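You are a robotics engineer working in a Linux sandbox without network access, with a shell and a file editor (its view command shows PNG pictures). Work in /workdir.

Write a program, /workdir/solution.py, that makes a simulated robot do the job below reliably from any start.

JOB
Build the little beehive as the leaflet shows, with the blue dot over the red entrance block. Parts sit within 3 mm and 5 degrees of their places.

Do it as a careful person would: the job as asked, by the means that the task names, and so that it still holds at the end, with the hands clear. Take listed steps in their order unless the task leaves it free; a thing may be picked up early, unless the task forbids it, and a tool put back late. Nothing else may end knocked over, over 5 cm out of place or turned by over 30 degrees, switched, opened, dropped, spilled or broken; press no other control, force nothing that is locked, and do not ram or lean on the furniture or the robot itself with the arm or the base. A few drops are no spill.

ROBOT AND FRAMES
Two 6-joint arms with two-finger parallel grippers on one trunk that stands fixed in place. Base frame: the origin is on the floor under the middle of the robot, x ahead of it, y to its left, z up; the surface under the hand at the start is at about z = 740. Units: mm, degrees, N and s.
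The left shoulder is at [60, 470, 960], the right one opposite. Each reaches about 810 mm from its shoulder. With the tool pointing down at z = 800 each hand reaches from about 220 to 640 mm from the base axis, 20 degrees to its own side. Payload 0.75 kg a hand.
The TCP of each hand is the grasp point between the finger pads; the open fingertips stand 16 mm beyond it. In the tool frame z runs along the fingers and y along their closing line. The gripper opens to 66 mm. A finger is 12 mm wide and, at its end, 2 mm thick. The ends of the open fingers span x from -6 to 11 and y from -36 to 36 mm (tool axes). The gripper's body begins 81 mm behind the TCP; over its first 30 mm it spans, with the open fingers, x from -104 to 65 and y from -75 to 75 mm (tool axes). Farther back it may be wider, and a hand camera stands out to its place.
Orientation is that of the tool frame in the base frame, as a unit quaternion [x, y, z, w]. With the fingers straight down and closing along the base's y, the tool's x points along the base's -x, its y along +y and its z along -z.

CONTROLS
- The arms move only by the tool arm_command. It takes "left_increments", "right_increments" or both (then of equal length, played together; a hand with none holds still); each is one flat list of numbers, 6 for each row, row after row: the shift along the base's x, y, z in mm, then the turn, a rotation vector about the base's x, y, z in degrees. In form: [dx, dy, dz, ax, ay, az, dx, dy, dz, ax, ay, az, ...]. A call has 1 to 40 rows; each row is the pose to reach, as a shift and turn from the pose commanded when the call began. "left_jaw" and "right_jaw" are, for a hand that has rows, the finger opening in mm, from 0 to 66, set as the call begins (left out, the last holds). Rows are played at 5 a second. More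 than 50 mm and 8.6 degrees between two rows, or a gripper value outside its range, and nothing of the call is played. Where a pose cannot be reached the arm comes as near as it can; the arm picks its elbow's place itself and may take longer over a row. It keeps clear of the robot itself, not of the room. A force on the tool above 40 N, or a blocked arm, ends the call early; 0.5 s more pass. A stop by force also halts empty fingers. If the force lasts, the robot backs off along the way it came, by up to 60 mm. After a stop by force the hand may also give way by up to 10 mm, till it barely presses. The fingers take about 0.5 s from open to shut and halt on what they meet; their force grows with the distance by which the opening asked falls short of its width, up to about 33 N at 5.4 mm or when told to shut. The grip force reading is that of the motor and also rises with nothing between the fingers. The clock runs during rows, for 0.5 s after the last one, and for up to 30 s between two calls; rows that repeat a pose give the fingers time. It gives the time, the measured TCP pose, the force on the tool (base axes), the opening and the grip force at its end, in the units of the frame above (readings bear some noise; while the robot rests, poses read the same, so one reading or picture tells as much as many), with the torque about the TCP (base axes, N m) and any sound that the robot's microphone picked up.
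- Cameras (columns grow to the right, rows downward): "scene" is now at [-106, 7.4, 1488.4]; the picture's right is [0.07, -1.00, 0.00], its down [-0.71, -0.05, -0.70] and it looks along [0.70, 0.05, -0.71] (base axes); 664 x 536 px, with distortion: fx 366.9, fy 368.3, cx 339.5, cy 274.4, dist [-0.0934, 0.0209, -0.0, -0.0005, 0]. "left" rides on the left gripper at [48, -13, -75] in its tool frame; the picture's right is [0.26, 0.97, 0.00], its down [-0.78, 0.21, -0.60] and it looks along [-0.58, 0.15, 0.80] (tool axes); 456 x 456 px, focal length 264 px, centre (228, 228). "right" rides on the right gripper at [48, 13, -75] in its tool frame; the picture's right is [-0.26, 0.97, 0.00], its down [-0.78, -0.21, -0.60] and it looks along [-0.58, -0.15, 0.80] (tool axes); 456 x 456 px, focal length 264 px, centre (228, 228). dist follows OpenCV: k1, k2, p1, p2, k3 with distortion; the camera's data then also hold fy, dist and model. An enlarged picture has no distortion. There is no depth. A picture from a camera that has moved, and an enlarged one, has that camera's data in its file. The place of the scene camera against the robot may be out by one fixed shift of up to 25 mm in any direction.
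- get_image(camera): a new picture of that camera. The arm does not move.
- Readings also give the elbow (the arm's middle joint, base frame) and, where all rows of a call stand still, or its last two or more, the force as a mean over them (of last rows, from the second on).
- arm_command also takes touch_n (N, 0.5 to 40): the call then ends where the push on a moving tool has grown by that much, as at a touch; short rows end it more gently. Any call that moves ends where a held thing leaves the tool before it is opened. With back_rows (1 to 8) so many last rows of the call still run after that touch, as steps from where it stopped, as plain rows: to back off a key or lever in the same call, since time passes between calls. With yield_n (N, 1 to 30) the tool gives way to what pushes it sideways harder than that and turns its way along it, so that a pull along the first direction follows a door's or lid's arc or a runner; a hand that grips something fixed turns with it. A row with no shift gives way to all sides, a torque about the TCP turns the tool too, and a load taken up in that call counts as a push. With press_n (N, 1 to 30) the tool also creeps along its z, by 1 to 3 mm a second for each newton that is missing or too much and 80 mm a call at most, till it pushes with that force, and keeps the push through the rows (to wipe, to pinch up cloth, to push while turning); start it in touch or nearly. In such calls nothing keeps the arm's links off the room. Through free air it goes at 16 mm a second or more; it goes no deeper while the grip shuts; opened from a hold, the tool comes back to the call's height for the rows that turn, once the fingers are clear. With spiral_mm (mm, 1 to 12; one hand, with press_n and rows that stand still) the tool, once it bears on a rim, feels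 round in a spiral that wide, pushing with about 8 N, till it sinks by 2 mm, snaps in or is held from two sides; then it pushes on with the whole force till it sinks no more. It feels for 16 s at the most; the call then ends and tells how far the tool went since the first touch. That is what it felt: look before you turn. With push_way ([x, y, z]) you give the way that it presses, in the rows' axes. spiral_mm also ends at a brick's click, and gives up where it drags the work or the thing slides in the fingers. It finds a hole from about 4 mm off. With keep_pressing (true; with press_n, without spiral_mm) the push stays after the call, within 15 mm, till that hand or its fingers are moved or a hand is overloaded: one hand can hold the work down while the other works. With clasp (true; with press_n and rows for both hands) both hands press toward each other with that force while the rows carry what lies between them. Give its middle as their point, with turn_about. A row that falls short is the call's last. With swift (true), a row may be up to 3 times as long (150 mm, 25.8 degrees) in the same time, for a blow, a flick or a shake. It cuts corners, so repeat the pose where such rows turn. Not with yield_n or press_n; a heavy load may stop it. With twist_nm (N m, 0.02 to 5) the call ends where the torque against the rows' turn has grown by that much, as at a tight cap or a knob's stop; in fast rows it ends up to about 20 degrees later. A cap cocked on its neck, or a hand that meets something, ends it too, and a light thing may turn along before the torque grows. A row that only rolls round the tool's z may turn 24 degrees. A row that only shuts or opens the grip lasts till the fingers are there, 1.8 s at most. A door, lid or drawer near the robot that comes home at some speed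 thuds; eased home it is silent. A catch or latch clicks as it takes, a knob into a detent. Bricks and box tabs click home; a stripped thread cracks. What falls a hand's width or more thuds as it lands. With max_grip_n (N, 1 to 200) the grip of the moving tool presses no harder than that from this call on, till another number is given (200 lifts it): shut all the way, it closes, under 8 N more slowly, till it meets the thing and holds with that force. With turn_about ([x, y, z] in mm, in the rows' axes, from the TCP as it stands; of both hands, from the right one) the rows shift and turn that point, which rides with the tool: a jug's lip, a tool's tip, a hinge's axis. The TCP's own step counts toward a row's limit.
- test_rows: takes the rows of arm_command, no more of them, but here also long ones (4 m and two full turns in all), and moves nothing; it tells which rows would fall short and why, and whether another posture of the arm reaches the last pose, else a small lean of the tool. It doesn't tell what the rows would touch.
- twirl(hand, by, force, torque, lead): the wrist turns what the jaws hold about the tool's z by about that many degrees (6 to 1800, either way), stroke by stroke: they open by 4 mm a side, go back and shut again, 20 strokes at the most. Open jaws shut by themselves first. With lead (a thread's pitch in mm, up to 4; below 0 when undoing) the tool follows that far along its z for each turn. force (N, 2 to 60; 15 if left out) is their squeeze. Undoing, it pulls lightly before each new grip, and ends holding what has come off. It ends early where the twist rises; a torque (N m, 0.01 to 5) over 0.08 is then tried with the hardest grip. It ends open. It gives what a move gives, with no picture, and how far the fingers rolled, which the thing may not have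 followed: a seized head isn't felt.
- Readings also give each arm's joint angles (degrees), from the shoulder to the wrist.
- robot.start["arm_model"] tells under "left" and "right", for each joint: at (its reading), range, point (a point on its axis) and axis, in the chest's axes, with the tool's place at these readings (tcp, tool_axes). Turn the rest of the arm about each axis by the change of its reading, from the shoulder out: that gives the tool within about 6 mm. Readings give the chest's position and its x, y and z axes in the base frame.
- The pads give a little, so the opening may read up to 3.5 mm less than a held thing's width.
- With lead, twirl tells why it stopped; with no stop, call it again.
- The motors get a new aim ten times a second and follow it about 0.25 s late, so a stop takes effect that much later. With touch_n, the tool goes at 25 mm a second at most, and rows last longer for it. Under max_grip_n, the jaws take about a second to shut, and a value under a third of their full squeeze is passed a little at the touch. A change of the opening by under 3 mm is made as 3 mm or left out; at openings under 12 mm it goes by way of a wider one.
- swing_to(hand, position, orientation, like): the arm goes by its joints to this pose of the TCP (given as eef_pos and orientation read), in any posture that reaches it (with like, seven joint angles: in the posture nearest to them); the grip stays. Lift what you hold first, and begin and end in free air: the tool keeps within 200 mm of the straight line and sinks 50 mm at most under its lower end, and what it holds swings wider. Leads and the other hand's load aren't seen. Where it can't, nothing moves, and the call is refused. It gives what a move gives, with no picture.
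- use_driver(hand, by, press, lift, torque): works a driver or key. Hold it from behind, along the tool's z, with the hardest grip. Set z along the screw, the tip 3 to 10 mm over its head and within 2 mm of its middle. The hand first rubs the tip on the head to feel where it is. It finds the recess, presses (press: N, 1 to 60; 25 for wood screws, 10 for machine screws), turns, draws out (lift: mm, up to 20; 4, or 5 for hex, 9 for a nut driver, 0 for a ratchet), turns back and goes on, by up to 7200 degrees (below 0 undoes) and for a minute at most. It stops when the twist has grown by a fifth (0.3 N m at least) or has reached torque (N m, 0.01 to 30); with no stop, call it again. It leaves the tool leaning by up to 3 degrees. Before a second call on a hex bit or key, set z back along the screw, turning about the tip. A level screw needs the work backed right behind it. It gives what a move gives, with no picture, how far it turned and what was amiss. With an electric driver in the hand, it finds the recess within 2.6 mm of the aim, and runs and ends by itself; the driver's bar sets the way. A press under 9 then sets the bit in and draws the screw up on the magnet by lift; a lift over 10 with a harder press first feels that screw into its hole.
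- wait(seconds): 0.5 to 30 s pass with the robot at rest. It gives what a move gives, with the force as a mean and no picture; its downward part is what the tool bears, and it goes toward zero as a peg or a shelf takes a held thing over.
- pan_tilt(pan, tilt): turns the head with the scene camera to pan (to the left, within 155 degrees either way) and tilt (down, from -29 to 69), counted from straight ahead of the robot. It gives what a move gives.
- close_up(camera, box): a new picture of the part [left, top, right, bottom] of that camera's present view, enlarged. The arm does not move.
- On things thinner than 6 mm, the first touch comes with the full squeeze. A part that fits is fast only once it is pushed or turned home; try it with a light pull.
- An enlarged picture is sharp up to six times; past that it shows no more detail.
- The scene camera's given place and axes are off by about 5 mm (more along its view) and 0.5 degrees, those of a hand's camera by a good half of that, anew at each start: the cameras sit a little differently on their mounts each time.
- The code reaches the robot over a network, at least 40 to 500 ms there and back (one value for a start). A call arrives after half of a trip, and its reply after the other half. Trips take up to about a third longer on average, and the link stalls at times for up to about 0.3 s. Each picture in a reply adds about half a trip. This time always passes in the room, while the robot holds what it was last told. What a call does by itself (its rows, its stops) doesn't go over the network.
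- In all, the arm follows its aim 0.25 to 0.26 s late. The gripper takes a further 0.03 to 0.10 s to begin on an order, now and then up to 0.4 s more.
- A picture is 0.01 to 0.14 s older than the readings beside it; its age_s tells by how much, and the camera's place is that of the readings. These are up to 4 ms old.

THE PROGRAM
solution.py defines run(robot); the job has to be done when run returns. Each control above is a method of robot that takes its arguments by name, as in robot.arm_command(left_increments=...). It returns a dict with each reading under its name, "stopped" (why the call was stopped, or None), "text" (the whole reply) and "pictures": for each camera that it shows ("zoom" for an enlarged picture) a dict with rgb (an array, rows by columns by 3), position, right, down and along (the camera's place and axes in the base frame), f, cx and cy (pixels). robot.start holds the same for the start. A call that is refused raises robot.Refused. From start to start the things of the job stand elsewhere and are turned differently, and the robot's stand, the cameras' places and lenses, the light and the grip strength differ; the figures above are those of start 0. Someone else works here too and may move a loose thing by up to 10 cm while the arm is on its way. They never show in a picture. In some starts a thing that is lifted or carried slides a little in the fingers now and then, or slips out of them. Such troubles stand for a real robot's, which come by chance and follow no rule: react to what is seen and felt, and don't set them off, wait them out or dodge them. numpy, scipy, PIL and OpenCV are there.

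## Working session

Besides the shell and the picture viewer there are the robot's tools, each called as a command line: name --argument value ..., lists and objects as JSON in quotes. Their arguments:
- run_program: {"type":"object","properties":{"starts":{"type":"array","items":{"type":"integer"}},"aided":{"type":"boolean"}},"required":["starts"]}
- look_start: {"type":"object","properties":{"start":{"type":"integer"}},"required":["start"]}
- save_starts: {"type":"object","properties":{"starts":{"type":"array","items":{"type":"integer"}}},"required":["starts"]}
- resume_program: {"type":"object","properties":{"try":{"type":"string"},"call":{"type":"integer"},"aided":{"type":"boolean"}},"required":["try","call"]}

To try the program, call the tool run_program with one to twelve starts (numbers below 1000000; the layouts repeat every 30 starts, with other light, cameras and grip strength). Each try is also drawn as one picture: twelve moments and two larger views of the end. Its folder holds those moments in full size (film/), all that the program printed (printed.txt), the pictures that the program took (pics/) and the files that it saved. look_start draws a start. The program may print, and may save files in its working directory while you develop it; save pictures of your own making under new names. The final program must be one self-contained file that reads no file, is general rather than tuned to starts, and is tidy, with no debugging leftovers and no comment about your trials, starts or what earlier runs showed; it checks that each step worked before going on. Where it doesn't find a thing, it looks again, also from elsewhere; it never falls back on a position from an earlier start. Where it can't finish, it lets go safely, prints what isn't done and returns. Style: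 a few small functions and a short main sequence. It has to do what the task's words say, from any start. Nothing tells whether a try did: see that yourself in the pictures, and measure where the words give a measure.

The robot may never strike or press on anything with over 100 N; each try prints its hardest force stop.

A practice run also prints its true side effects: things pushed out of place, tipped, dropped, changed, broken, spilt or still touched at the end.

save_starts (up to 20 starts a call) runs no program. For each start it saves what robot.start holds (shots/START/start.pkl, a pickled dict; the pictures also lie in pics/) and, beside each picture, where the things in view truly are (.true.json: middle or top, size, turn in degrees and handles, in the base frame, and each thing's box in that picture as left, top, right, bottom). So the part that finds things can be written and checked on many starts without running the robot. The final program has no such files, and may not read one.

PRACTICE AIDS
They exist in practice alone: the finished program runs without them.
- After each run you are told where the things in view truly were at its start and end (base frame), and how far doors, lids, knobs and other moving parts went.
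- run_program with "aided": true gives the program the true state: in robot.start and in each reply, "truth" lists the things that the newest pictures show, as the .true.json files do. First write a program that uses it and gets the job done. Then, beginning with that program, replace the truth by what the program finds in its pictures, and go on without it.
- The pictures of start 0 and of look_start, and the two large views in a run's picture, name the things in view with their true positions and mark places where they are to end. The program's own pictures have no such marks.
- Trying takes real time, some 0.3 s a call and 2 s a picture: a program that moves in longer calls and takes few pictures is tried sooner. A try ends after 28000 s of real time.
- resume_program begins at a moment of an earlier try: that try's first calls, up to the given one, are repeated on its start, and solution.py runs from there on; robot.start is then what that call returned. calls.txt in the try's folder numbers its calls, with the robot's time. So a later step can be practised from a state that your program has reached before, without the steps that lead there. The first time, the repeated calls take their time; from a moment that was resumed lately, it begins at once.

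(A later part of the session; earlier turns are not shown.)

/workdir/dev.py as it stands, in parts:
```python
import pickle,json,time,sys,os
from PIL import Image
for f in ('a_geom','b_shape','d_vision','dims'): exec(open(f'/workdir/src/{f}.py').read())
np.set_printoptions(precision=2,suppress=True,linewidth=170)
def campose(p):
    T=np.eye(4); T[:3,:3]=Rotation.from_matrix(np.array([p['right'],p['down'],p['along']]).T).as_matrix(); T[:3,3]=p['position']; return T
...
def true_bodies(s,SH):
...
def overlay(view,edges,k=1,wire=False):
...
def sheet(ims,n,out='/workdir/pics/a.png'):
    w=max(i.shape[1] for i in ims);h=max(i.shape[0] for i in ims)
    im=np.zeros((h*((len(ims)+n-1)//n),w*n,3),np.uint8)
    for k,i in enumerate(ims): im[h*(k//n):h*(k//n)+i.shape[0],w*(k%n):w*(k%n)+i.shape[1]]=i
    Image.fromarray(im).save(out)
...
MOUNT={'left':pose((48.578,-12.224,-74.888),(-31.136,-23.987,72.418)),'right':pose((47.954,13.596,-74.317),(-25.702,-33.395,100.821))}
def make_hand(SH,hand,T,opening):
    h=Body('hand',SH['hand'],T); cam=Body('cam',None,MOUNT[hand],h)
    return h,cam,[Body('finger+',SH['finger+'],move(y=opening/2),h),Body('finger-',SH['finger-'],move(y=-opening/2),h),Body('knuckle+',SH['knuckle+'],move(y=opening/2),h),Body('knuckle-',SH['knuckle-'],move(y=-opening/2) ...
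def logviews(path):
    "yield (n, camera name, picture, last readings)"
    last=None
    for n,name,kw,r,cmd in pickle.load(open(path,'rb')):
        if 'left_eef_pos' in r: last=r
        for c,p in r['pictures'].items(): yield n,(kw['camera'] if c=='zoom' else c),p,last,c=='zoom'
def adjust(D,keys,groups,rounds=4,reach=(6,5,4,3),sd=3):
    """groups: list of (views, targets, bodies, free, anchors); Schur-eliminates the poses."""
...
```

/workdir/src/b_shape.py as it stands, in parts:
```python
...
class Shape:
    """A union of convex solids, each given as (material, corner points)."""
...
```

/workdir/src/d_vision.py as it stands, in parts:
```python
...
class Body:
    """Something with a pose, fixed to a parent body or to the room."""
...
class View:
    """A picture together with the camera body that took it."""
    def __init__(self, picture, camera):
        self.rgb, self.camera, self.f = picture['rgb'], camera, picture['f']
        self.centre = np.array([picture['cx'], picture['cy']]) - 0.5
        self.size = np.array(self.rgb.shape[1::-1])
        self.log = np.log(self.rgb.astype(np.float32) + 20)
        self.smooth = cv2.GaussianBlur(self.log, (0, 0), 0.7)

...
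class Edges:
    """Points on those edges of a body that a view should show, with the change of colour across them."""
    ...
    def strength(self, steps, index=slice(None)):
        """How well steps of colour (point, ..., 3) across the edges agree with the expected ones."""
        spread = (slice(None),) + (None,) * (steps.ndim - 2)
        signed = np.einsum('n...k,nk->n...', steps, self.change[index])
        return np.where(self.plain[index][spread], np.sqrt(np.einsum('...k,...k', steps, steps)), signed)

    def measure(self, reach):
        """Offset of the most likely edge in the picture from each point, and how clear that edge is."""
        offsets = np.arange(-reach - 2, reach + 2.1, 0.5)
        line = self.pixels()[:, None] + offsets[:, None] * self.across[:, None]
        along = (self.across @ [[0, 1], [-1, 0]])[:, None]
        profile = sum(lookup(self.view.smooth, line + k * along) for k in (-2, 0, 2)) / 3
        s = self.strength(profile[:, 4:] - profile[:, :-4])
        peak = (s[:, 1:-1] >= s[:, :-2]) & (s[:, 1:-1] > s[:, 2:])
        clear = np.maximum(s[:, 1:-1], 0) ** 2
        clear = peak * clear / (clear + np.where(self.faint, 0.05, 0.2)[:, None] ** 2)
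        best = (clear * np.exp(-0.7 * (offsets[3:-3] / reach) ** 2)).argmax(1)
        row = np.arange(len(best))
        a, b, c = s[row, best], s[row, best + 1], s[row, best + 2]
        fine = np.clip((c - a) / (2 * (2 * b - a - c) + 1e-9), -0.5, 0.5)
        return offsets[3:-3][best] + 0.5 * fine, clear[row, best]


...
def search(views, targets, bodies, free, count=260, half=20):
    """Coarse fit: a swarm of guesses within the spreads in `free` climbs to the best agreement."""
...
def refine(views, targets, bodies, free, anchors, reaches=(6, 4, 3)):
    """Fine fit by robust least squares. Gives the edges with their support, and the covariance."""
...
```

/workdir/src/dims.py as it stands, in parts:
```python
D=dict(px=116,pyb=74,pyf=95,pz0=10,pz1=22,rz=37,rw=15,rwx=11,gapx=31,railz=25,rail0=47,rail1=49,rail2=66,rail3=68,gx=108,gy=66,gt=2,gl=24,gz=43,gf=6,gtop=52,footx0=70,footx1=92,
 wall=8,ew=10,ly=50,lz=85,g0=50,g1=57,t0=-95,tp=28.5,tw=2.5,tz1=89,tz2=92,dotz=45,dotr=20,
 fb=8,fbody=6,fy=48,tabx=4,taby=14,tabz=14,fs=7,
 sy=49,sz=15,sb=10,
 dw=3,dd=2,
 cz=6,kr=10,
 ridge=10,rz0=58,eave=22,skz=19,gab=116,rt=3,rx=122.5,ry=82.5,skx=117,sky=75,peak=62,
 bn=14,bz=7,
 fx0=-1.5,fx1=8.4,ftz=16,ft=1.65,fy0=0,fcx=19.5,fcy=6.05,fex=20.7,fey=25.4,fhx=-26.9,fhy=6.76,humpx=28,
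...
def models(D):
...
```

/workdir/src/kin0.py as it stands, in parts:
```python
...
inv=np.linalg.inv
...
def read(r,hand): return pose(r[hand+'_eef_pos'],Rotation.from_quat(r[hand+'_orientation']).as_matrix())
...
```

View /workdir/pics/f.png

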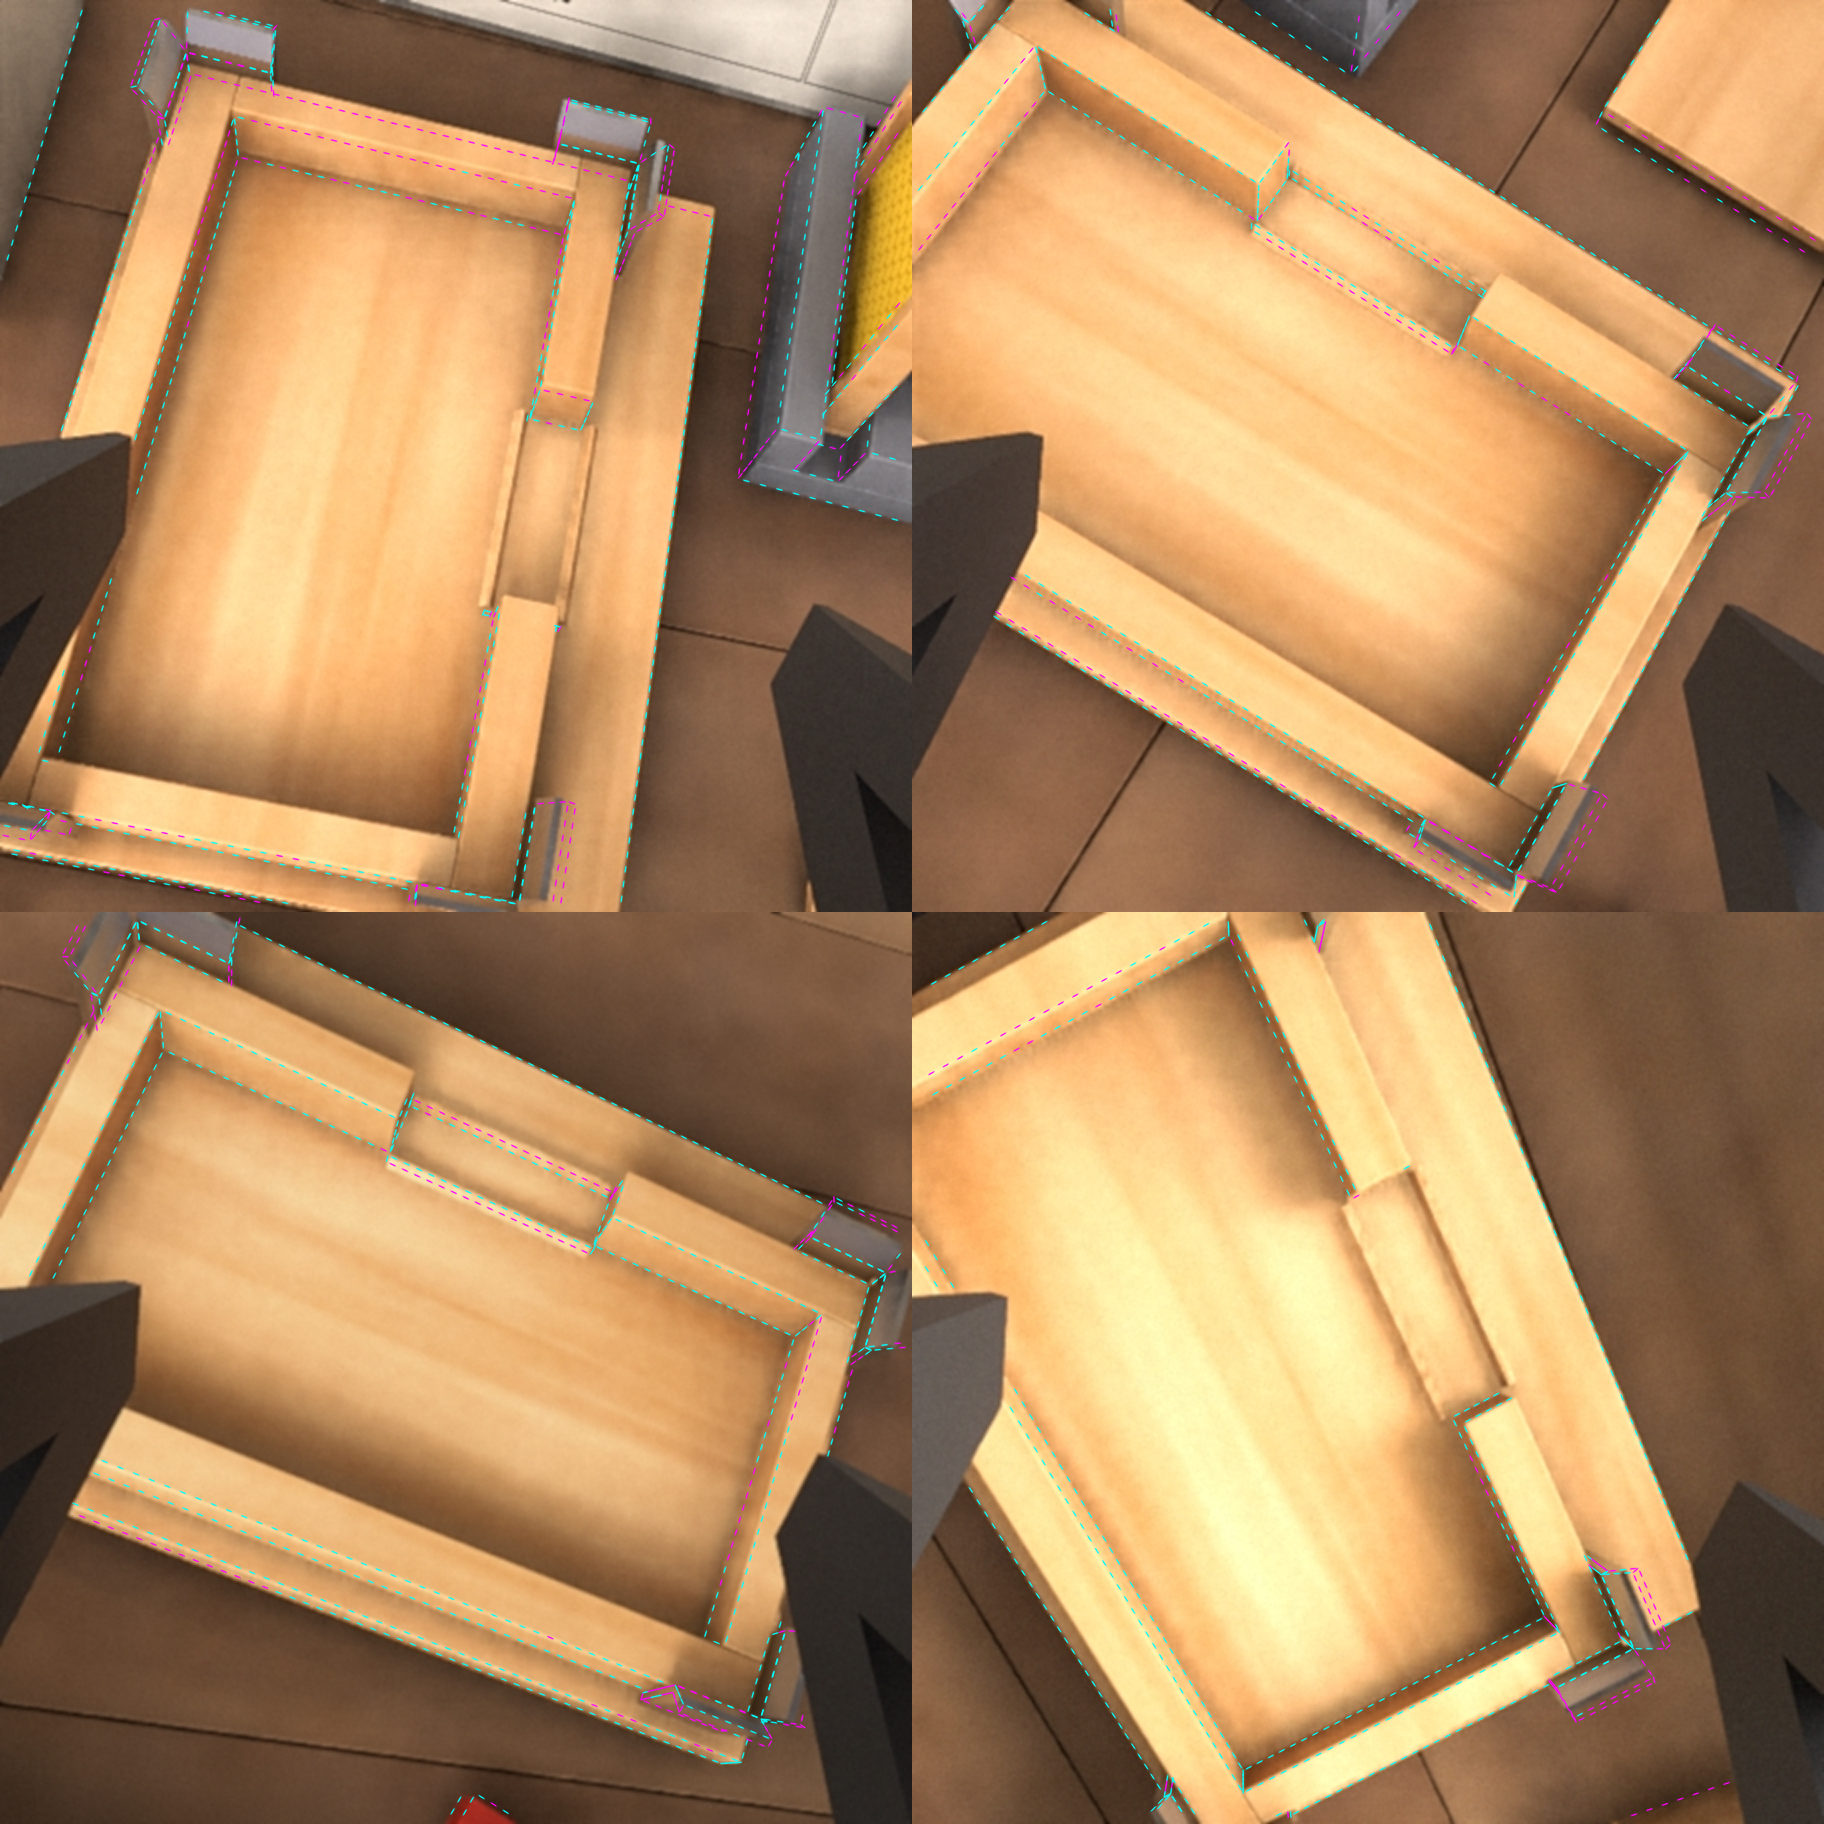

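View /workdir/pics/b.png

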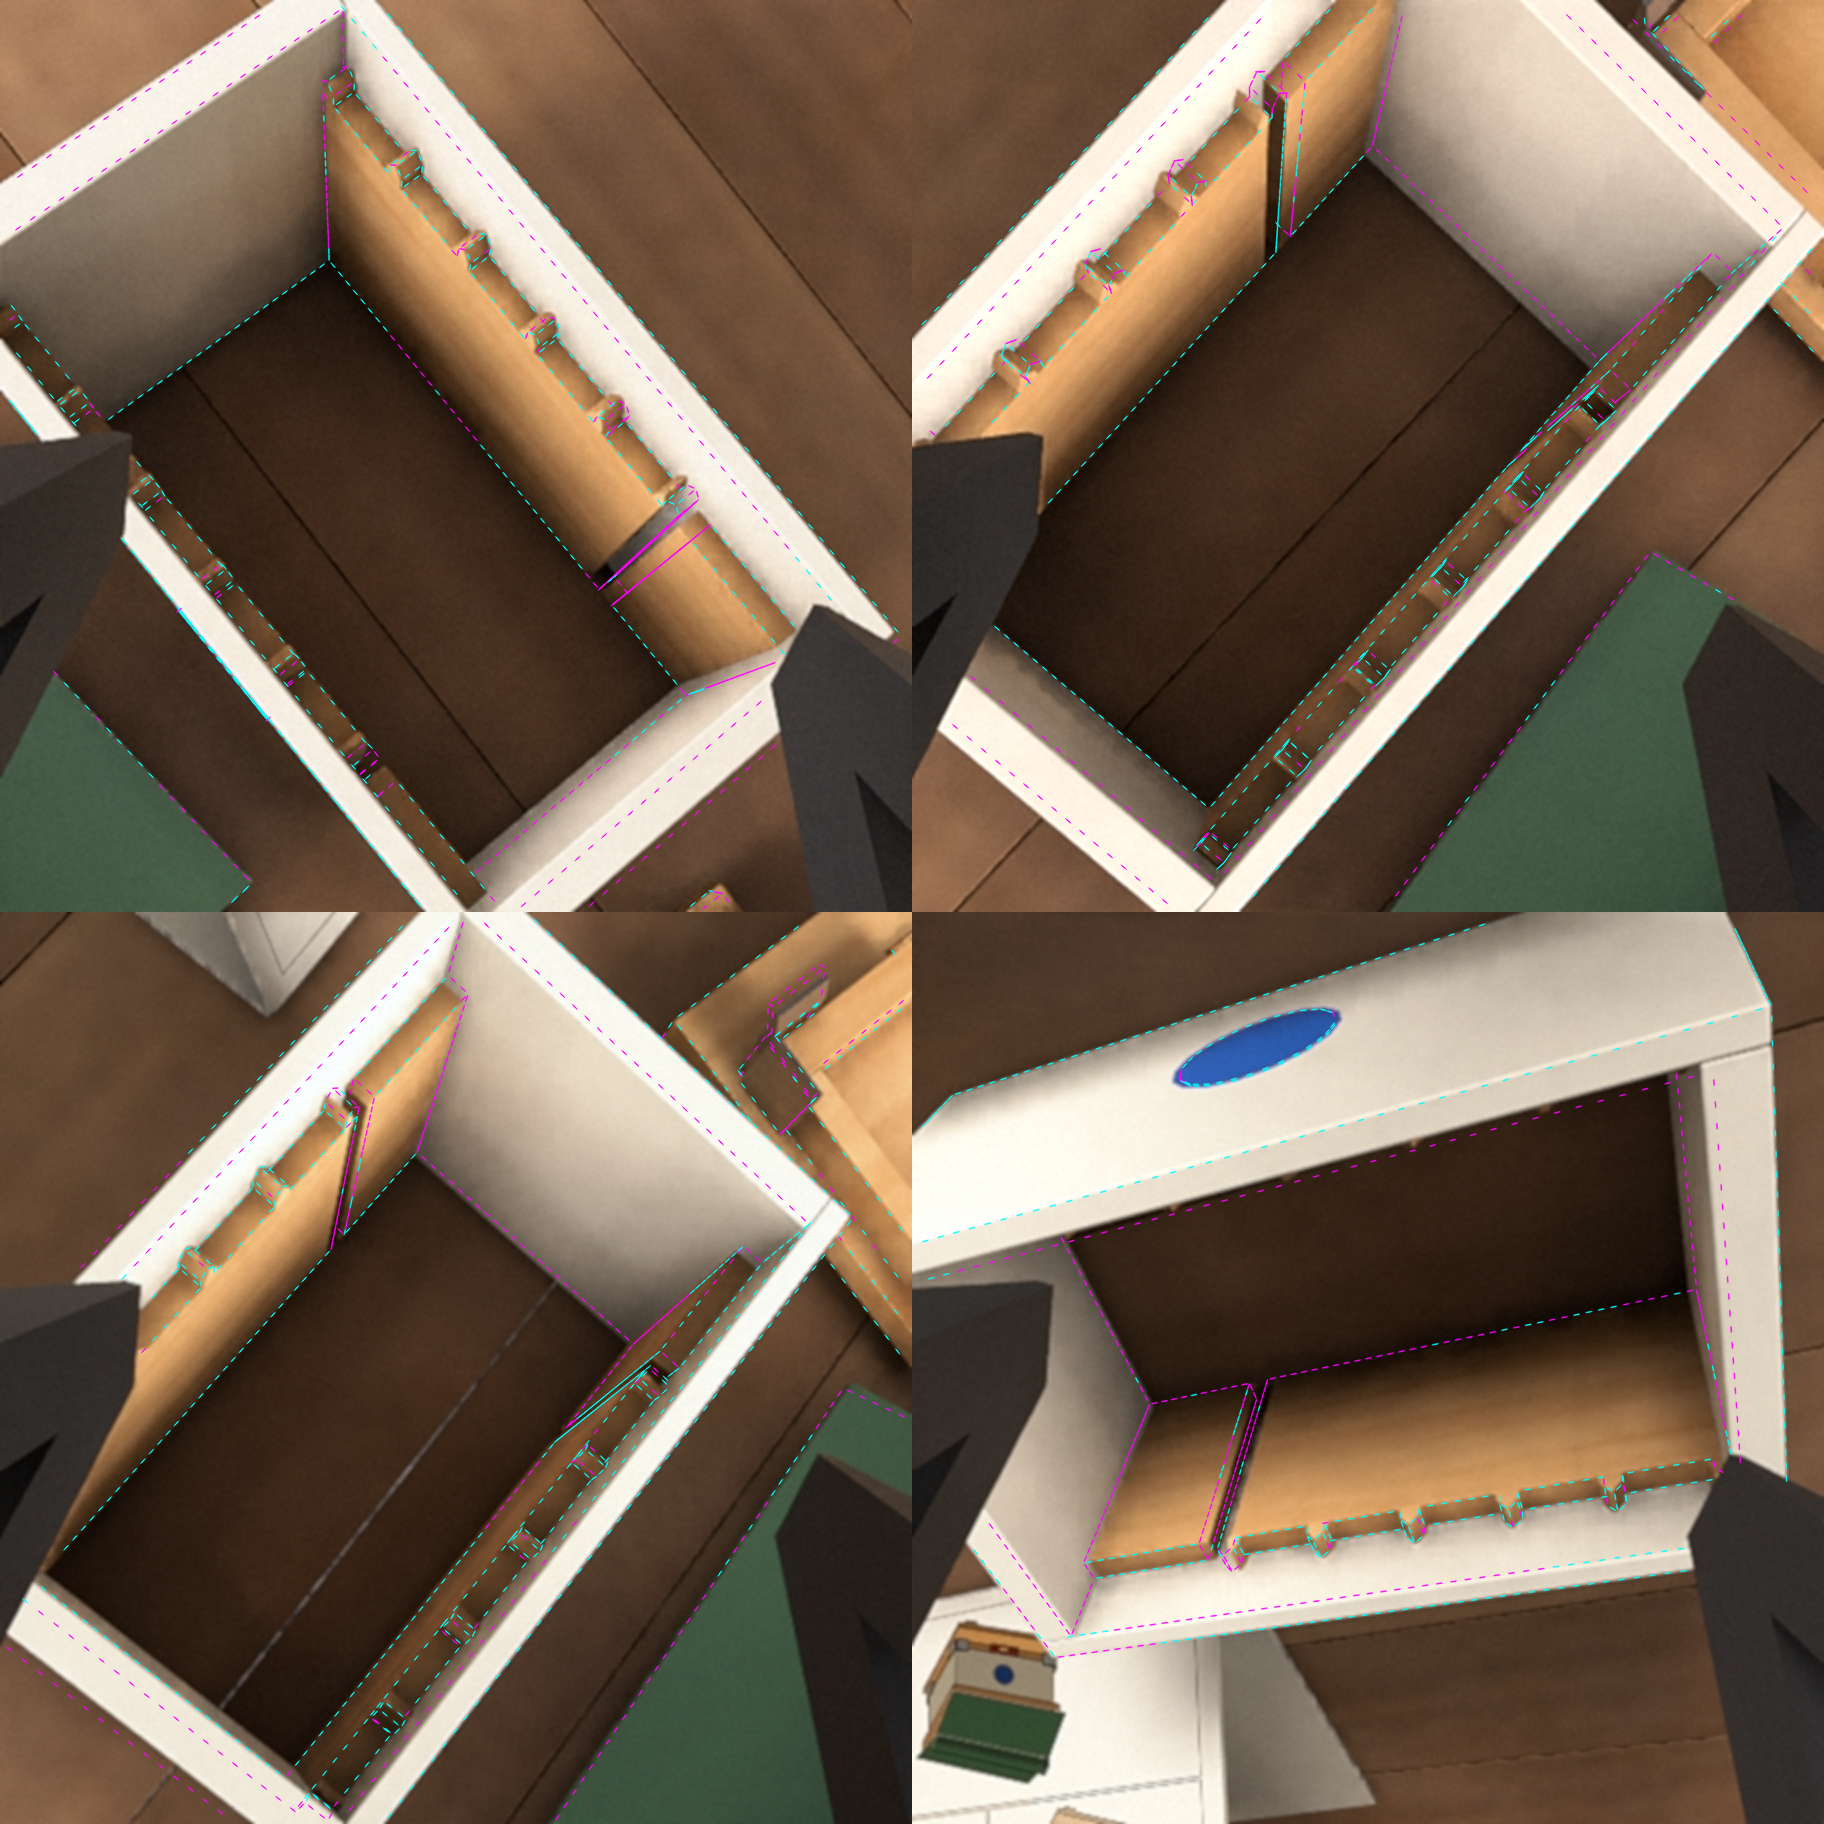

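View /workdir/pics/r.png

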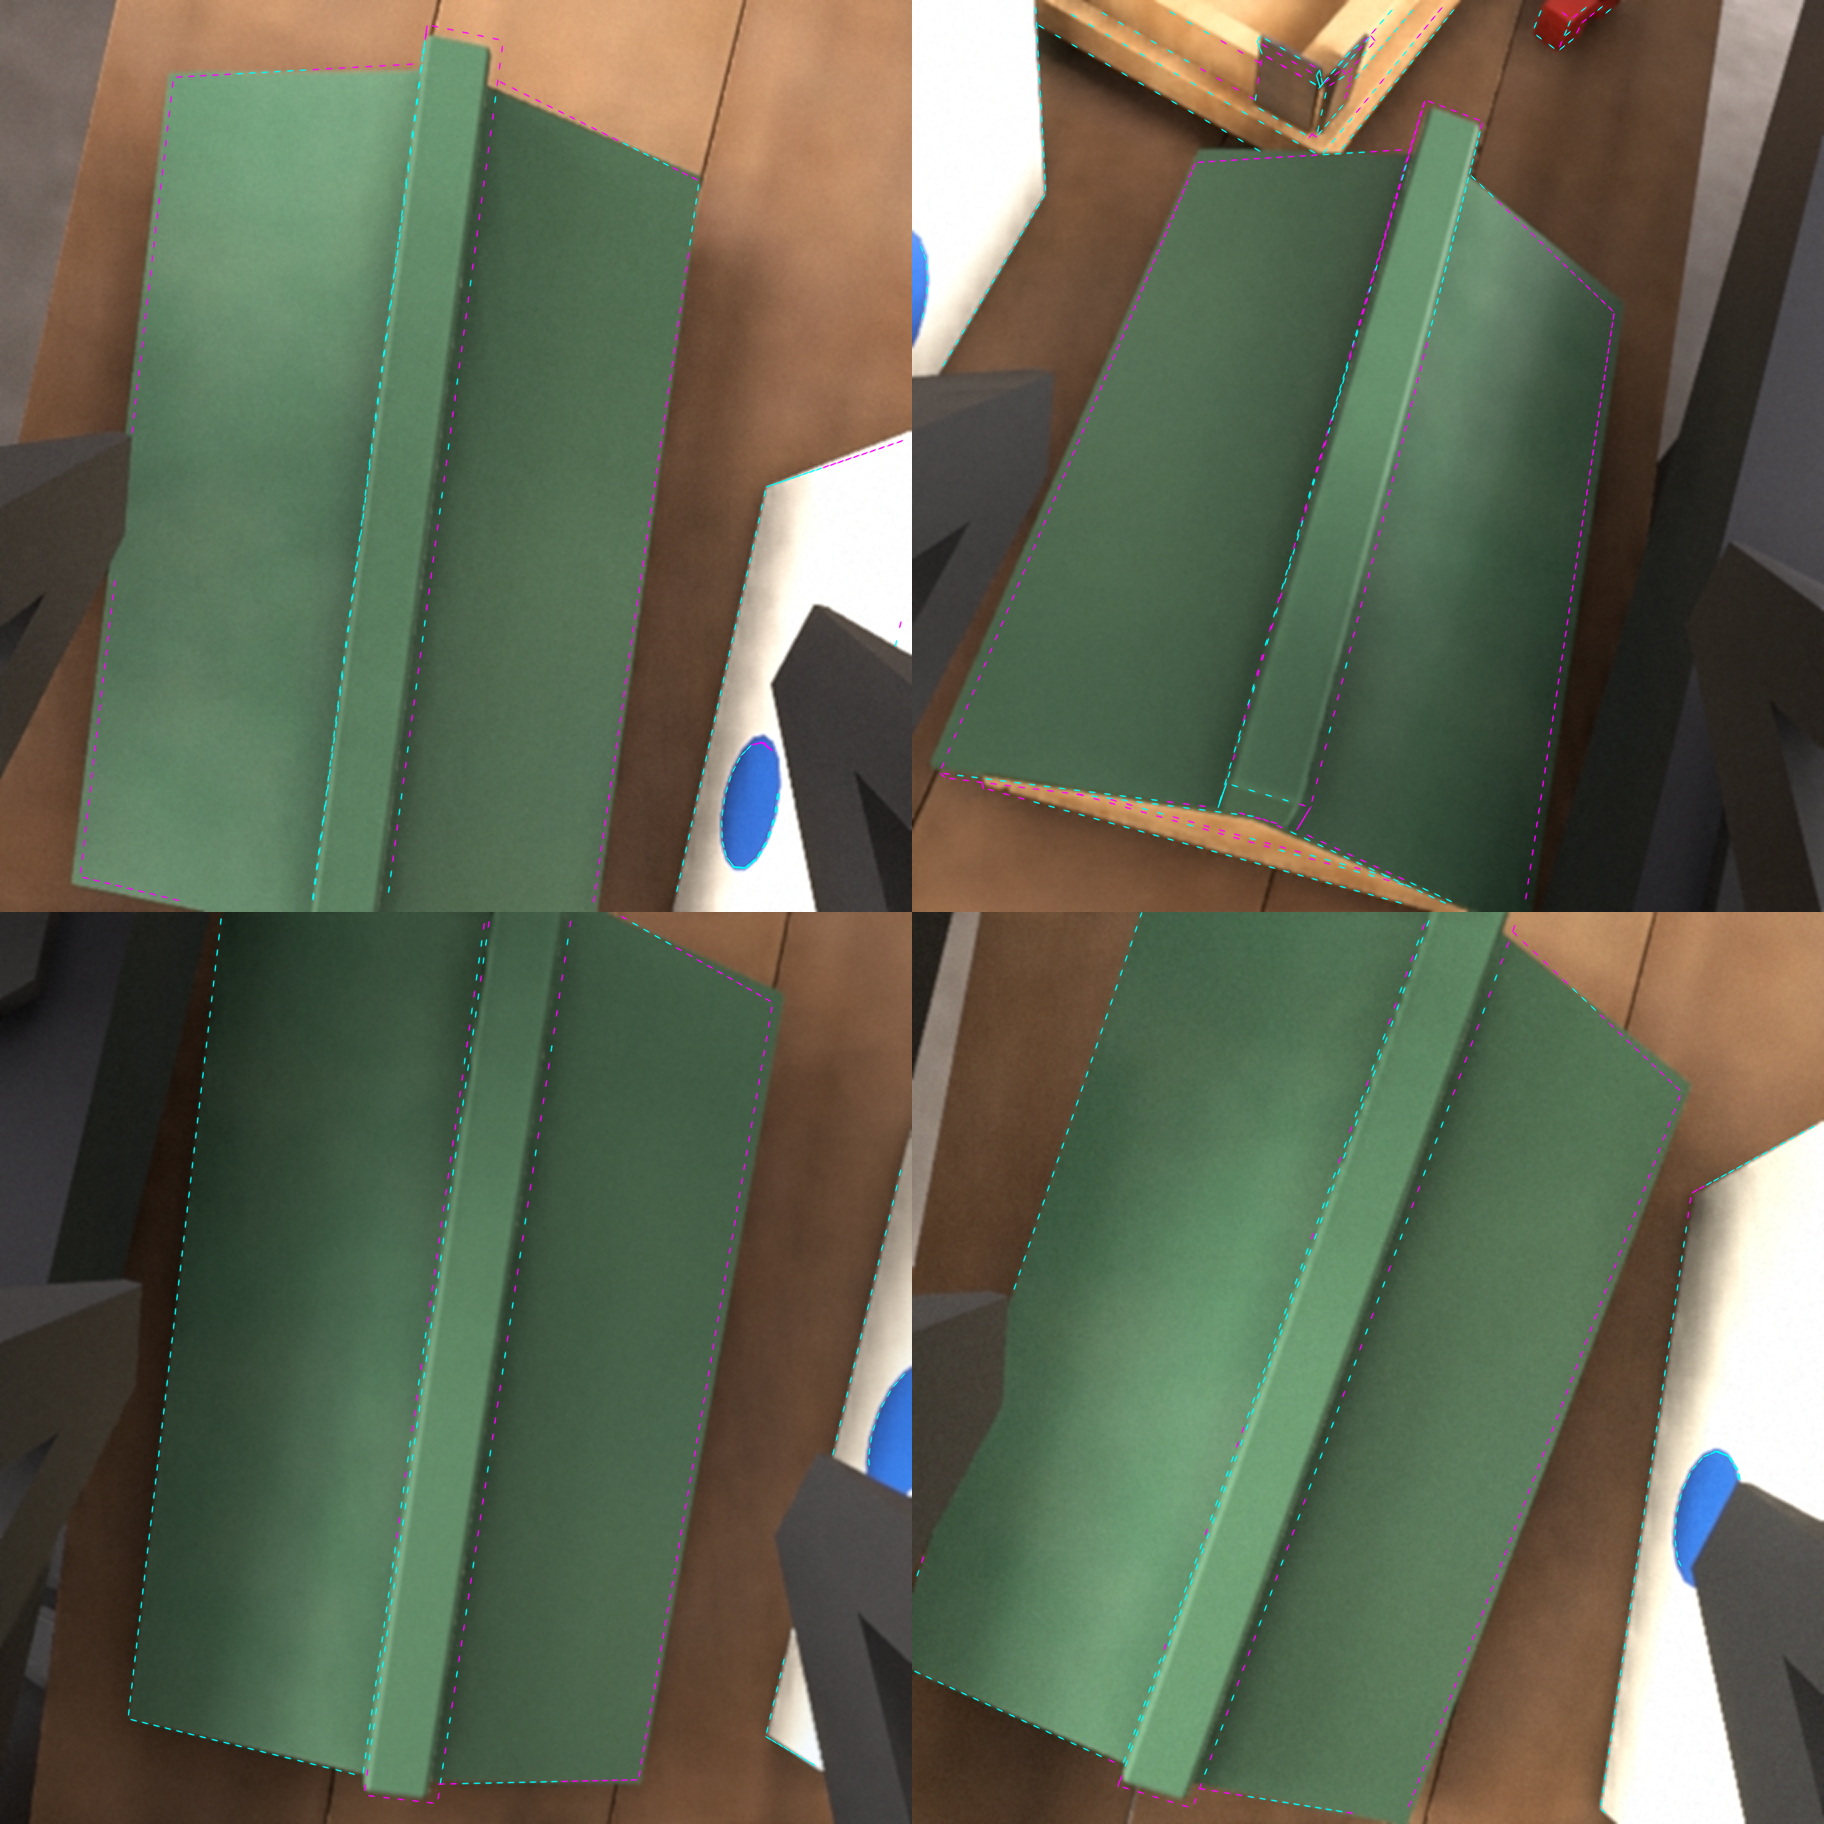

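```bash
cd /workdir && export OMP_NUM_THREADS=1 OPENBLAS_NUM_THREADS=1 && sed -i 's/g0=50,g1=57,t0=-95,tp=28.5/g0=47,g1=54,t0=-95.5,tp=28/; s/ridge=10,rz0=58,eave=22/ridge=8,rz0=58,eave=26/; s/gf=6,gtop=52/gf=4,gtop=51/; s/dotr=20/dotr=21/' src/dims.py && cat > ba3.py <<'E'
exec(open('dev.py').read())
SH={k:Shape(v) for k,v in models(D).items()}
CAMS=pickle.load(open('ba_cams.pkl','rb'))
def load(run,s):
    out=[]; cams=dict(CAMS[run,s]); mount={}
    for n,c,p,r,z in logviews(f'runs/{run}_start{s}/log.pkl'):
        B=true_bodies(s,SH)
        if c=='scene':
            if not z or n>12: continue
            cam=Body('cam',None,campose(p)); v=View(p,cam); free={cam:(8,8,8,.5,.5,.5)}; an={cam:cam.local}; F=[]; cam.local=cams[n]
        else:
            h,cam,F=make_hand(SH,c,campose(p)@inv(MOUNT[c]),r[c+'_opening']); v=View(p,cam)
            if n==0:
                an={cam:cam.local}; fr={cam:(2,2,3.5,.2,.2,.2)}; search([v],F[:2],F,fr); refine([v],F[:2],F,fr,an); mount[c]=cam.local; continue
            if (run=='006' and 16<n<55) or (run=='007' and n>40): continue
            cam.local=mount[c]; free={h:(10,10,10,3.5,3.5,3.5)}; an={h:h.local}; h.local=cams[n]
        out.append(dict(n=n,c=c,v=v,F=F,free=free,an=an,B=B,z=z,run=run,s=s))
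    return out
def groups_for(names,runs):
    G=[];I=[]
    for k in CAMS:
        if k[0] not in runs: continue
        for d in load(*k):
            T=[b for b in d['B'] if b.name in names and len(Edges(d['v'],b,d['B']+d['F']))>25]
            if not T: continue
            O=[b for b in d['B'] if b not in T and b.name in ('floor','box','board','feeder') and len(Edges(d['v'],b,d['B']+d['F']))>25]
            for b in T+O:
                d['free'][b]=(.4,.4,.1,0,0,.35) if b.name not in ('frame','screen') else (.5,.5,.3,0,.7,.4); d['an'][b]=b.local
            G.append(([d['v']],T+O,d['B']+d['F'],d['free'],d['an'])); I.append(d)
    return G,I
def show(G,I,items,out):
    ims=[]
    for g,d in zip(G,I):
        if (d['run'],d['s'],d['n']) in items:
            for b in g[2]: b.shape=SHN[b.name]
            E,_=refine(*g); ims.append(overlay(d['v'],E,2)[:912,:912])
    sheet(ims,2,out)
JOBS=dict(
 floor=(['floor'],['006'],'px pyb pyf pz0 pz1 rz rw rwx gapx railz rail0 rail1 rail2 rail3 gx gy gt gl gz gf gtop',[('006',2,57),('006',2,67),('006',5,5),('006',12,64)]),
 box=(['box'],['006'],'wall ew ly lz g0 g1 t0 tp tw tz1 tz2 dotz dotr',[('006',2,70),('006',2,74),('006',5,74),('006',5,80)]),
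 roof=(['roof'],['006'],'ridge eave skz gab rt rx ry skx sky peak',[('006',2,84),('006',5,87),('006',5,7),('006',12,7)]),
 rack=(['rack','frame','screen'],['007'],'fb fbody fy tabx taby tabz fs sy sz slot sslot rb',[('007',2,11),('007',2,15),('007',12,22),('007',12,5)]),
 rest=(['feeder','board','block'],['006','007'],'dw dd cz kr bn bz',[('007',2,25),('007',2,35),('007',12,37),('006',12,11)]))
if __name__=='__main__':
  for j in sys.argv[1:]:
    names,runs,keys,items=JOBS[j]
    G,I=groups_for(names,runs); print(j,len(G))
    D=adjust(D,keys.split(),G,6,(8,7,6,5,4,3))
    SHN={k:Shape(v) for k,v in models(D).items()}
    show(G,I,items,f'pics/{j}.png')
E
(timeout 560 python ba3.py floor roof > o1.txt 2>&1 &) ; timeout 560 python ba3.py box rest rack > o2.txt 2>&1; cat o1.txt o2.txt
```

```text
floor 59
support [0.75 0.6  0.61 0.7  0.71 0.74 0.66 0.66 0.66 0.78 0.66 0.73 0.58 0.66 0.61 0.6  0.67 0.79 0.6  0.69 0.64 0.78 0.69 0.63 0.7  0.64 0.7  0.59 0.77 0.63 0.72 0.55 0.65
 0.66 0.61 0.57 0.63 0.61 0.58 0.68 0.54 0.75 0.77 0.69 0.64 0.74 0.68 0.74 0.63 0.81 0.67 0.7  0.54 0.64 0.63 0.59 0.63 0.59 0.59]
px=116.09(0.03) pyb=74.14(0.04) pyf=95.07(0.04) pz0=12.72(0.13) pz1=23.99(0.10) rz=39.32(0.10) rw=14.91(0.02) rwx=11.88(0.03) gapx=30.95(0.02) railz=27.34(0.11) rail0=47.40(0.06) rail1=47.39(0.06) rail2=67.57(0.06) rail3=67.59(0.06) gx=107.47(0.02) gy=65.38(0.02) gt=0.82(0.02) gl=24.55(0.02) gz=46.19(0.10) gf=4.43(0.02) gtop=53.32(0.10)
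roof 50
support [0.57 0.7  0.7  0.69 0.71 0.66 0.65 0.65 0.56 0.65 0.61 0.6  0.68 0.68 0.61 0.71 0.63 0.61 0.68 0.61 0.58 0.76 0.64 0.54 0.65 0.64 0.6  0.5  0.63 0.59 0.62 0.69 0.58
 0.66 0.64 0.55 0.66 0.62 0.65 0.53 0.63 0.61 0.58 0.53 0.59 0.63 0.61 0.57 0.61 0.71]
ridge=8.42(0.02) eave=28.45(0.10) skz=24.79(0.23) gab=114.59(0.13) rt=-0.04(0.12) rx=122.64(0.06) ry=83.13(0.05) skx=115.27(0.08) sky=73.04(0.11) peak=60.68(0.15)
box 55
support [0.72 0.71 0.8  0.68 0.68 0.68 0.73 0.63 0.7  0.69 0.76 0.7  0.77 0.71 0.74 0.7  0.79 0.65 0.77 0.76 0.89 0.59 0.58 0.63 0.64 0.68 0.67 0.77 0.73 0.78 0.68 0.72 0.67
 0.76 0.58 0.7  0.58 0.93 0.78 0.79 0.6  0.61 0.63 0.68 0.67 0.76 0.7  0.76 0.67 0.69 0.7  0.76 0.63 0.65 0.71]
wall=7.47(0.02) ew=12.39(0.02) ly=50.09(0.01) lz=84.47(0.04) g0=46.80(0.05) g1=53.40(0.03) t0=-93.53(0.03) tp=27.81(0.01) tw=2.68(0.02) tz1=87.76(0.08) tz2=92.03(0.07) dotz=45.33(0.06) dotr=21.06(0.03)
rest 102
support [0.72 0.78 0.8  0.63 0.67 0.68 0.64 0.64 0.67 0.69 0.7  0.7  0.69 0.65 0.7  0.74 0.5  0.64 0.58 0.62 0.61 0.58 0.69 0.63 0.66 0.67 0.58 0.58 0.77 0.8  0.63 0.66 0.57
 0.69 0.66 0.66 0.6  0.59 0.69 0.64 0.69 0.78 0.81 0.71 0.75 0.82 0.73 0.54 0.72 0.67 0.63 0.68 0.74 0.8  0.77 0.75 0.75 0.83 0.72 0.97 0.71 0.8  0.81 0.67 0.67 0.82
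 0.94 0.73 0.71 0.65 0.73 0.66 0.66 0.64 0.71 0.69 0.78 0.6  0.68 0.68 0.88 0.7  0.77 0.8  0.69 0.72 0.75 0.94 0.76 0.7  0.69 0.71 0.67 0.71 0.8  0.83 0.81 0.86 0.71
 0.79 0.73 0.96]
dw=3.15(0.02) dd=2.18(0.03) cz=7.73(0.06) kr=12.05(0.02) bn=10.06(0.07) bz=6.54(0.16)
rack 57
support [0.8  0.78 0.81 0.73 0.76 0.72 0.74 0.73 0.74 0.73 0.73 0.74 0.74 0.7  0.77 0.74 0.9  0.69 0.79 0.74 0.67 0.7  0.66 0.69 0.69 0.69 0.65 0.71 0.61 0.66 0.61 0.68 0.65
 0.73 0.67 0.7  0.65 0.79 0.71 0.78 0.75 0.72 0.78 0.72 0.73 0.72 0.71 0.71 0.74 0.69 0.78 0.75 0.81 0.72 0.79 0.71 0.89]
fb=8.47(0.04) fbody=6.07(0.01) fy=45.61(0.03) tabx=3.88(0.01) taby=12.72(0.02) tabz=14.73(0.03) fs=5.75(0.04) sy=48.77(0.50) sz=12.23(0.23) slot=7.09(0.01) sslot=3.64(0.02) rb=13.04(0.06)
```

```bash
cd /workdir && export OMP_NUM_THREADS=1 OPENBLAS_NUM_THREADS=1 && python - <<'E'
s=open('src/d_vision.py').read()
s=s.replace("self.smooth = cv2.GaussianBlur(self.log, (0, 0), 0.7)","self.smooth = cv2.GaussianBlur((self.rgb.astype(np.float32) + 20) ** GAMMA, (0, 0), 0.7)")
s=s.replace("s = self.strength(profile[:, 4:] - profile[:, :-4])","s = self.strength((profile[:, 4:] - profile[:, :-4]) / profile.mean(1, keepdims=True) / GAMMA)")
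open('src/d_vision.py','w').write(s)
s=open('dev.py').read()
s=s.replace("from PIL import Image","from PIL import Image\nGAMMA=float(os.environ.get('GAMMA',1))")
open('dev.py','w').write(s)
s=open('src/dims.py').read()
s=s.replace("pz0=10,pz1=22,rz=37,rw=15,rwx=11,gapx=31,railz=25,rail0=47,rail1=49,rail2=66,rail3=68,gx=108,gy=66,gt=2,gl=24,gz=43,gf=4,gtop=51","pz0=12,pz1=24,rz=40,rw=15,rwx=12,gapx=31,railz=27,rail0=47,rail1=49,rail2=66,rail3=68,gx=108,gy=66,gt=1.5,gl=25,gz=46,gf=4.2,gtop=53")
s=s.replace("wall=8,ew=10,ly=50,lz=85,g0=47,g1=54,t0=-95.5,tp=28,tw=2.5,tz1=89","wall=7,ew=12,ly=50,lz=84,g0=46.5,g1=53.5,t0=-93.5,tp=27.8,tw=2.5,tz1=88")
s=s.replace("fb=8,fbody=6,fy=48,tabx=4,taby=14,tabz=14,fs=7","fb=8,fbody=6,fy=45.5,tabx=4,taby=12.5,tabz=15,fs=6").replace("sz=15,","sz=12,").replace("cz=6,kr=10","cz=8,kr=12").replace("bn=14,bz=7","bn=10,bz=6.5")
s=s.replace("ridge=8,rz0=58,eave=26,skz=19,gab=116,rt=3,rx=122.5,ry=82.5,skx=117,sky=75,peak=62","ridge=8,rz0=56,eave=28.4,skz=24,gab=114.6,rt=2,rx=122.5,ry=82.7,skx=115,sky=73,peak=60.7")
open('src/dims.py','w').write(s)
E
(GAMMA=1 timeout 560 python ba3.py floor box > o1.txt 2>&1 &) ; GAMMA=2.2 timeout 560 python ba3.py floor box > o2.txt 2>&1; sleep 3; grep = o1.txt o2.txt;  grep -A2 support o1.txt o2.txt
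```

```text
o1.txt:px=116.09(0.03) pyb=74.10(0.03) pyf=95.05(0.04) pz0=12.17(0.12) pz1=23.33(0.10) rz=38.87(0.09) rw=14.78(0.02) rwx=11.77(0.03) gapx=30.98(0.02) railz=27.03(0.11) rail0=47.26(0.05) rail1=47.25(0.05) rail2=67.54(0.05) rail3=67.61(0.06) gx=107.56(0.02) gy=65.51(0.02) gt=0.13(0.02) gl=24.61(0.02) gz=45.83(0.10) gf=4.75(0.02) gtop=52.65(0.10)
o1.txt:wall=7.23(0.02) ew=12.11(0.02) ly=50.19(0.01) lz=84.35(0.04) g0=46.71(0.04) g1=53.56(0.03) t0=-93.44(0.03) tp=27.83(0.01) tw=2.75(0.02) tz1=87.61(0.08) tz2=91.82(0.07) dotz=45.44(0.06) dotr=21.43(0.03)
o2.txt:px=116.10(0.03) pyb=74.09(0.03) pyf=94.97(0.04) pz0=12.36(0.13) pz1=23.17(0.10) rz=38.87(0.10) rw=14.68(0.02) rwx=11.62(0.03) gapx=31.01(0.03) railz=27.05(0.11) rail0=47.19(0.05) rail1=47.13(0.05) rail2=67.55(0.05) rail3=67.59(0.05) gx=107.61(0.02) gy=65.57(0.02) gt=0.13(0.02) gl=24.60(0.02) gz=46.06(0.10) gf=4.62(0.02) gtop=52.63(0.10)
o2.txt:wall=6.96(0.02) ew=11.85(0.02) ly=50.29(0.02) lz=84.19(0.04) g0=46.58(0.04) g1=53.72(0.03) t0=-93.69(0.03) tp=27.90(0.01) tw=2.71(0.02) tz1=87.32(0.08) tz2=92.01(0.07) dotz=45.22(0.06) dotr=21.83(0.03)
o1.txt:support [0.73 0.71 0.65 0.71 0.73 0.75 0.68 0.7  0.71 0.8  0.65 0.72 0.68 0.7  0.78 0.71 0.68 0.66 0.71 0.77 0.8  0.7  0.63 0.72 0.67 0.7  0.62 0.79 0.66 0.74 0.63 0.68 0.78
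o1.txt- 0.72 0.68 0.69 0.75 0.6  0.68 0.58 0.72 0.81 0.69 0.65 0.75 0.7  0.74 0.66 0.81 0.65 0.7  0.62 0.66 0.76 0.67 0.71 0.61 0.64]
o1.txt-px=116.09(0.03) pyb=74.10(0.03) pyf=95.05(0.04) pz0=12.17(0.12) pz1=23.33(0.10) rz=38.87(0.09) rw=14.78(0.02) rwx=11.77(0.03) gapx=30.98(0.02) railz=27.03(0.11) rail0=47.26(0.05) rail1=47.25(0.05) rail2=67.54(0.05) rail3=67.61(0.06) gx=107.56(0.02) gy=65.51(0.02) gt=0.13(0.02) gl=24.61(0.02) gz=45.83(0.10) gf=4.75(0.02) gtop=52.65(0.10)
--
o1.txt:support [0.73 0.74 0.82 0.72 0.73 0.71 0.81 0.66 0.72 0.69 0.77 0.7  0.78 0.71 0.75 0.66 0.88 0.65 0.81 0.78 0.88 0.64 0.62 0.65 0.64 0.69 0.69 0.78 0.74 0.78 0.69 0.72 0.7
o1.txt- 0.77 0.59 0.66 0.56 0.91 0.81 0.83 0.66 0.65 0.63 0.68 0.68 0.78 0.72 0.77 0.69 0.69 0.72 0.77 0.59 0.64 0.84]
o1.txt-wall=7.23(0.02) ew=12.11(0.02) ly=50.19(0.01) lz=84.35(0.04) g0=46.71(0.04) g1=53.56(0.03) t0=-93.44(0.03) tp=27.83(0.01) tw=2.75(0.02) tz1=87.61(0.08) tz2=91.82(0.07) dotz=45.44(0.06) dotr=21.43(0.03)
--
o2.txt:support [0.72 0.67 0.65 0.69 0.71 0.73 0.67 0.69 0.69 0.78 0.62 0.7  0.68 0.7  0.56 0.68 0.66 0.65 0.72 0.73 0.8  0.68 0.62 0.72 0.67 0.68 0.61 0.77 0.65 0.72 0.62 0.67 0.76
o2.txt- 0.72 0.66 0.68 0.74 0.6  0.66 0.57 0.7  0.78 0.66 0.65 0.73 0.69 0.72 0.64 0.78 0.64 0.69 0.61 0.67 0.74 0.63 0.7  0.59 0.63]
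o2.txt-px=116.10(0.03) pyb=74.09(0.03) pyf=94.97(0.04) pz0=12.36(0.13) pz1=23.17(0.10) rz=38.87(0.10) rw=14.68(0.02) rwx=11.62(0.03) gapx=31.01(0.03) railz=27.05(0.11) rail0=47.19(0.05) rail1=47.13(0.05) rail2=67.55(0.05) rail3=67.59(0.05) gx=107.61(0.02) gy=65.57(0.02) gt=0.13(0.02) gl=24.60(0.02) gz=46.06(0.10) gf=4.62(0.02) gtop=52.63(0.10)
--
o2.txt:support [0.71 0.74 0.74 0.7  0.71 0.7  0.79 0.62 0.7  0.68 0.76 0.69 0.54 0.69 0.71 0.63 0.8  0.64 0.74 0.77 0.82 0.63 0.6  0.64 0.62 0.68 0.67 0.77 0.72 0.77 0.67 0.69 0.69
o2.txt- 0.75 0.58 0.66 0.56 0.85 0.79 0.78 0.63 0.64 0.61 0.66 0.67 0.76 0.71 0.76 0.65 0.67 0.71 0.75 0.57 0.63 0.8 ]
o2.txt-wall=6.96(0.02) ew=11.85(0.02) ly=50.29(0.02) lz=84.19(0.04) g0=46.58(0.04) g1=53.72(0.03) t0=-93.69(0.03) tp=27.90(0.01) tw=2.71(0.02) tz1=87.32(0.08) tz2=92.01(0.07) dotz=45.22(0.06) dotr=21.83(0.03)
```

```bash
cd /workdir && export OMP_NUM_THREADS=1 OPENBLAS_NUM_THREADS=1 && python - <<'E'
s=open('src/d_vision.py').read()
s=s.replace("cv2.GaussianBlur((self.rgb.astype(np.float32) + 20) ** GAMMA, (0, 0), 0.7)","cv2.GaussianBlur(self.rgb.astype(np.float32) + 20, (0, 0), 0.7)")
s=s.replace(" / GAMMA)",")")
open('src/d_vision.py','w').write(s)
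exec(open('dev.py').read())
P={}
for run,s in (('007',2),('007',12),('007',7)):
    for n,c,p,r,z in logviews(f'runs/{run}_start{s}/log.pkl'): P[s,n]=p['rgb']
sheet([cv2.resize(P[k],None,fx=1.4,fy=1.4,interpolation=cv2.INTER_CUBIC)[:638,:638] for k in [(2,11),(2,15),(2,18),(2,22),(12,22),(7,22),(2,25),(12,31),(12,34)]],3)
E
(timeout 560 python ba3.py roof rest > o1.txt 2>&1 &) ; timeout 560 python ba3.py rack > o2.txt 2>&1; sleep 20; grep = o1.txt o2.txt
```

```text
o1.txt:ridge=8.38(0.03) eave=28.29(0.11) skz=33.22(0.26) gab=114.87(0.20) rt=-0.35(0.21) rx=122.62(0.06) ry=83.02(0.06) skx=115.34(0.08) sky=72.79(0.10) peak=60.24(0.21)
o1.txt:dw=3.01(0.02) dd=2.07(0.02) cz=9.50(0.06) kr=12.11(0.03) bn=10.22(0.07) bz=7.68(0.17)
o2.txt:fb=8.38(0.04) fbody=5.99(0.01) fy=45.71(0.03) tabx=3.84(0.01) taby=12.75(0.02) tabz=14.69(0.03) fs=5.65(0.04) sy=49.11(0.60) sz=11.84(0.24) slot=7.16(0.01) sslot=3.70(0.02) rb=12.88(0.06)
```

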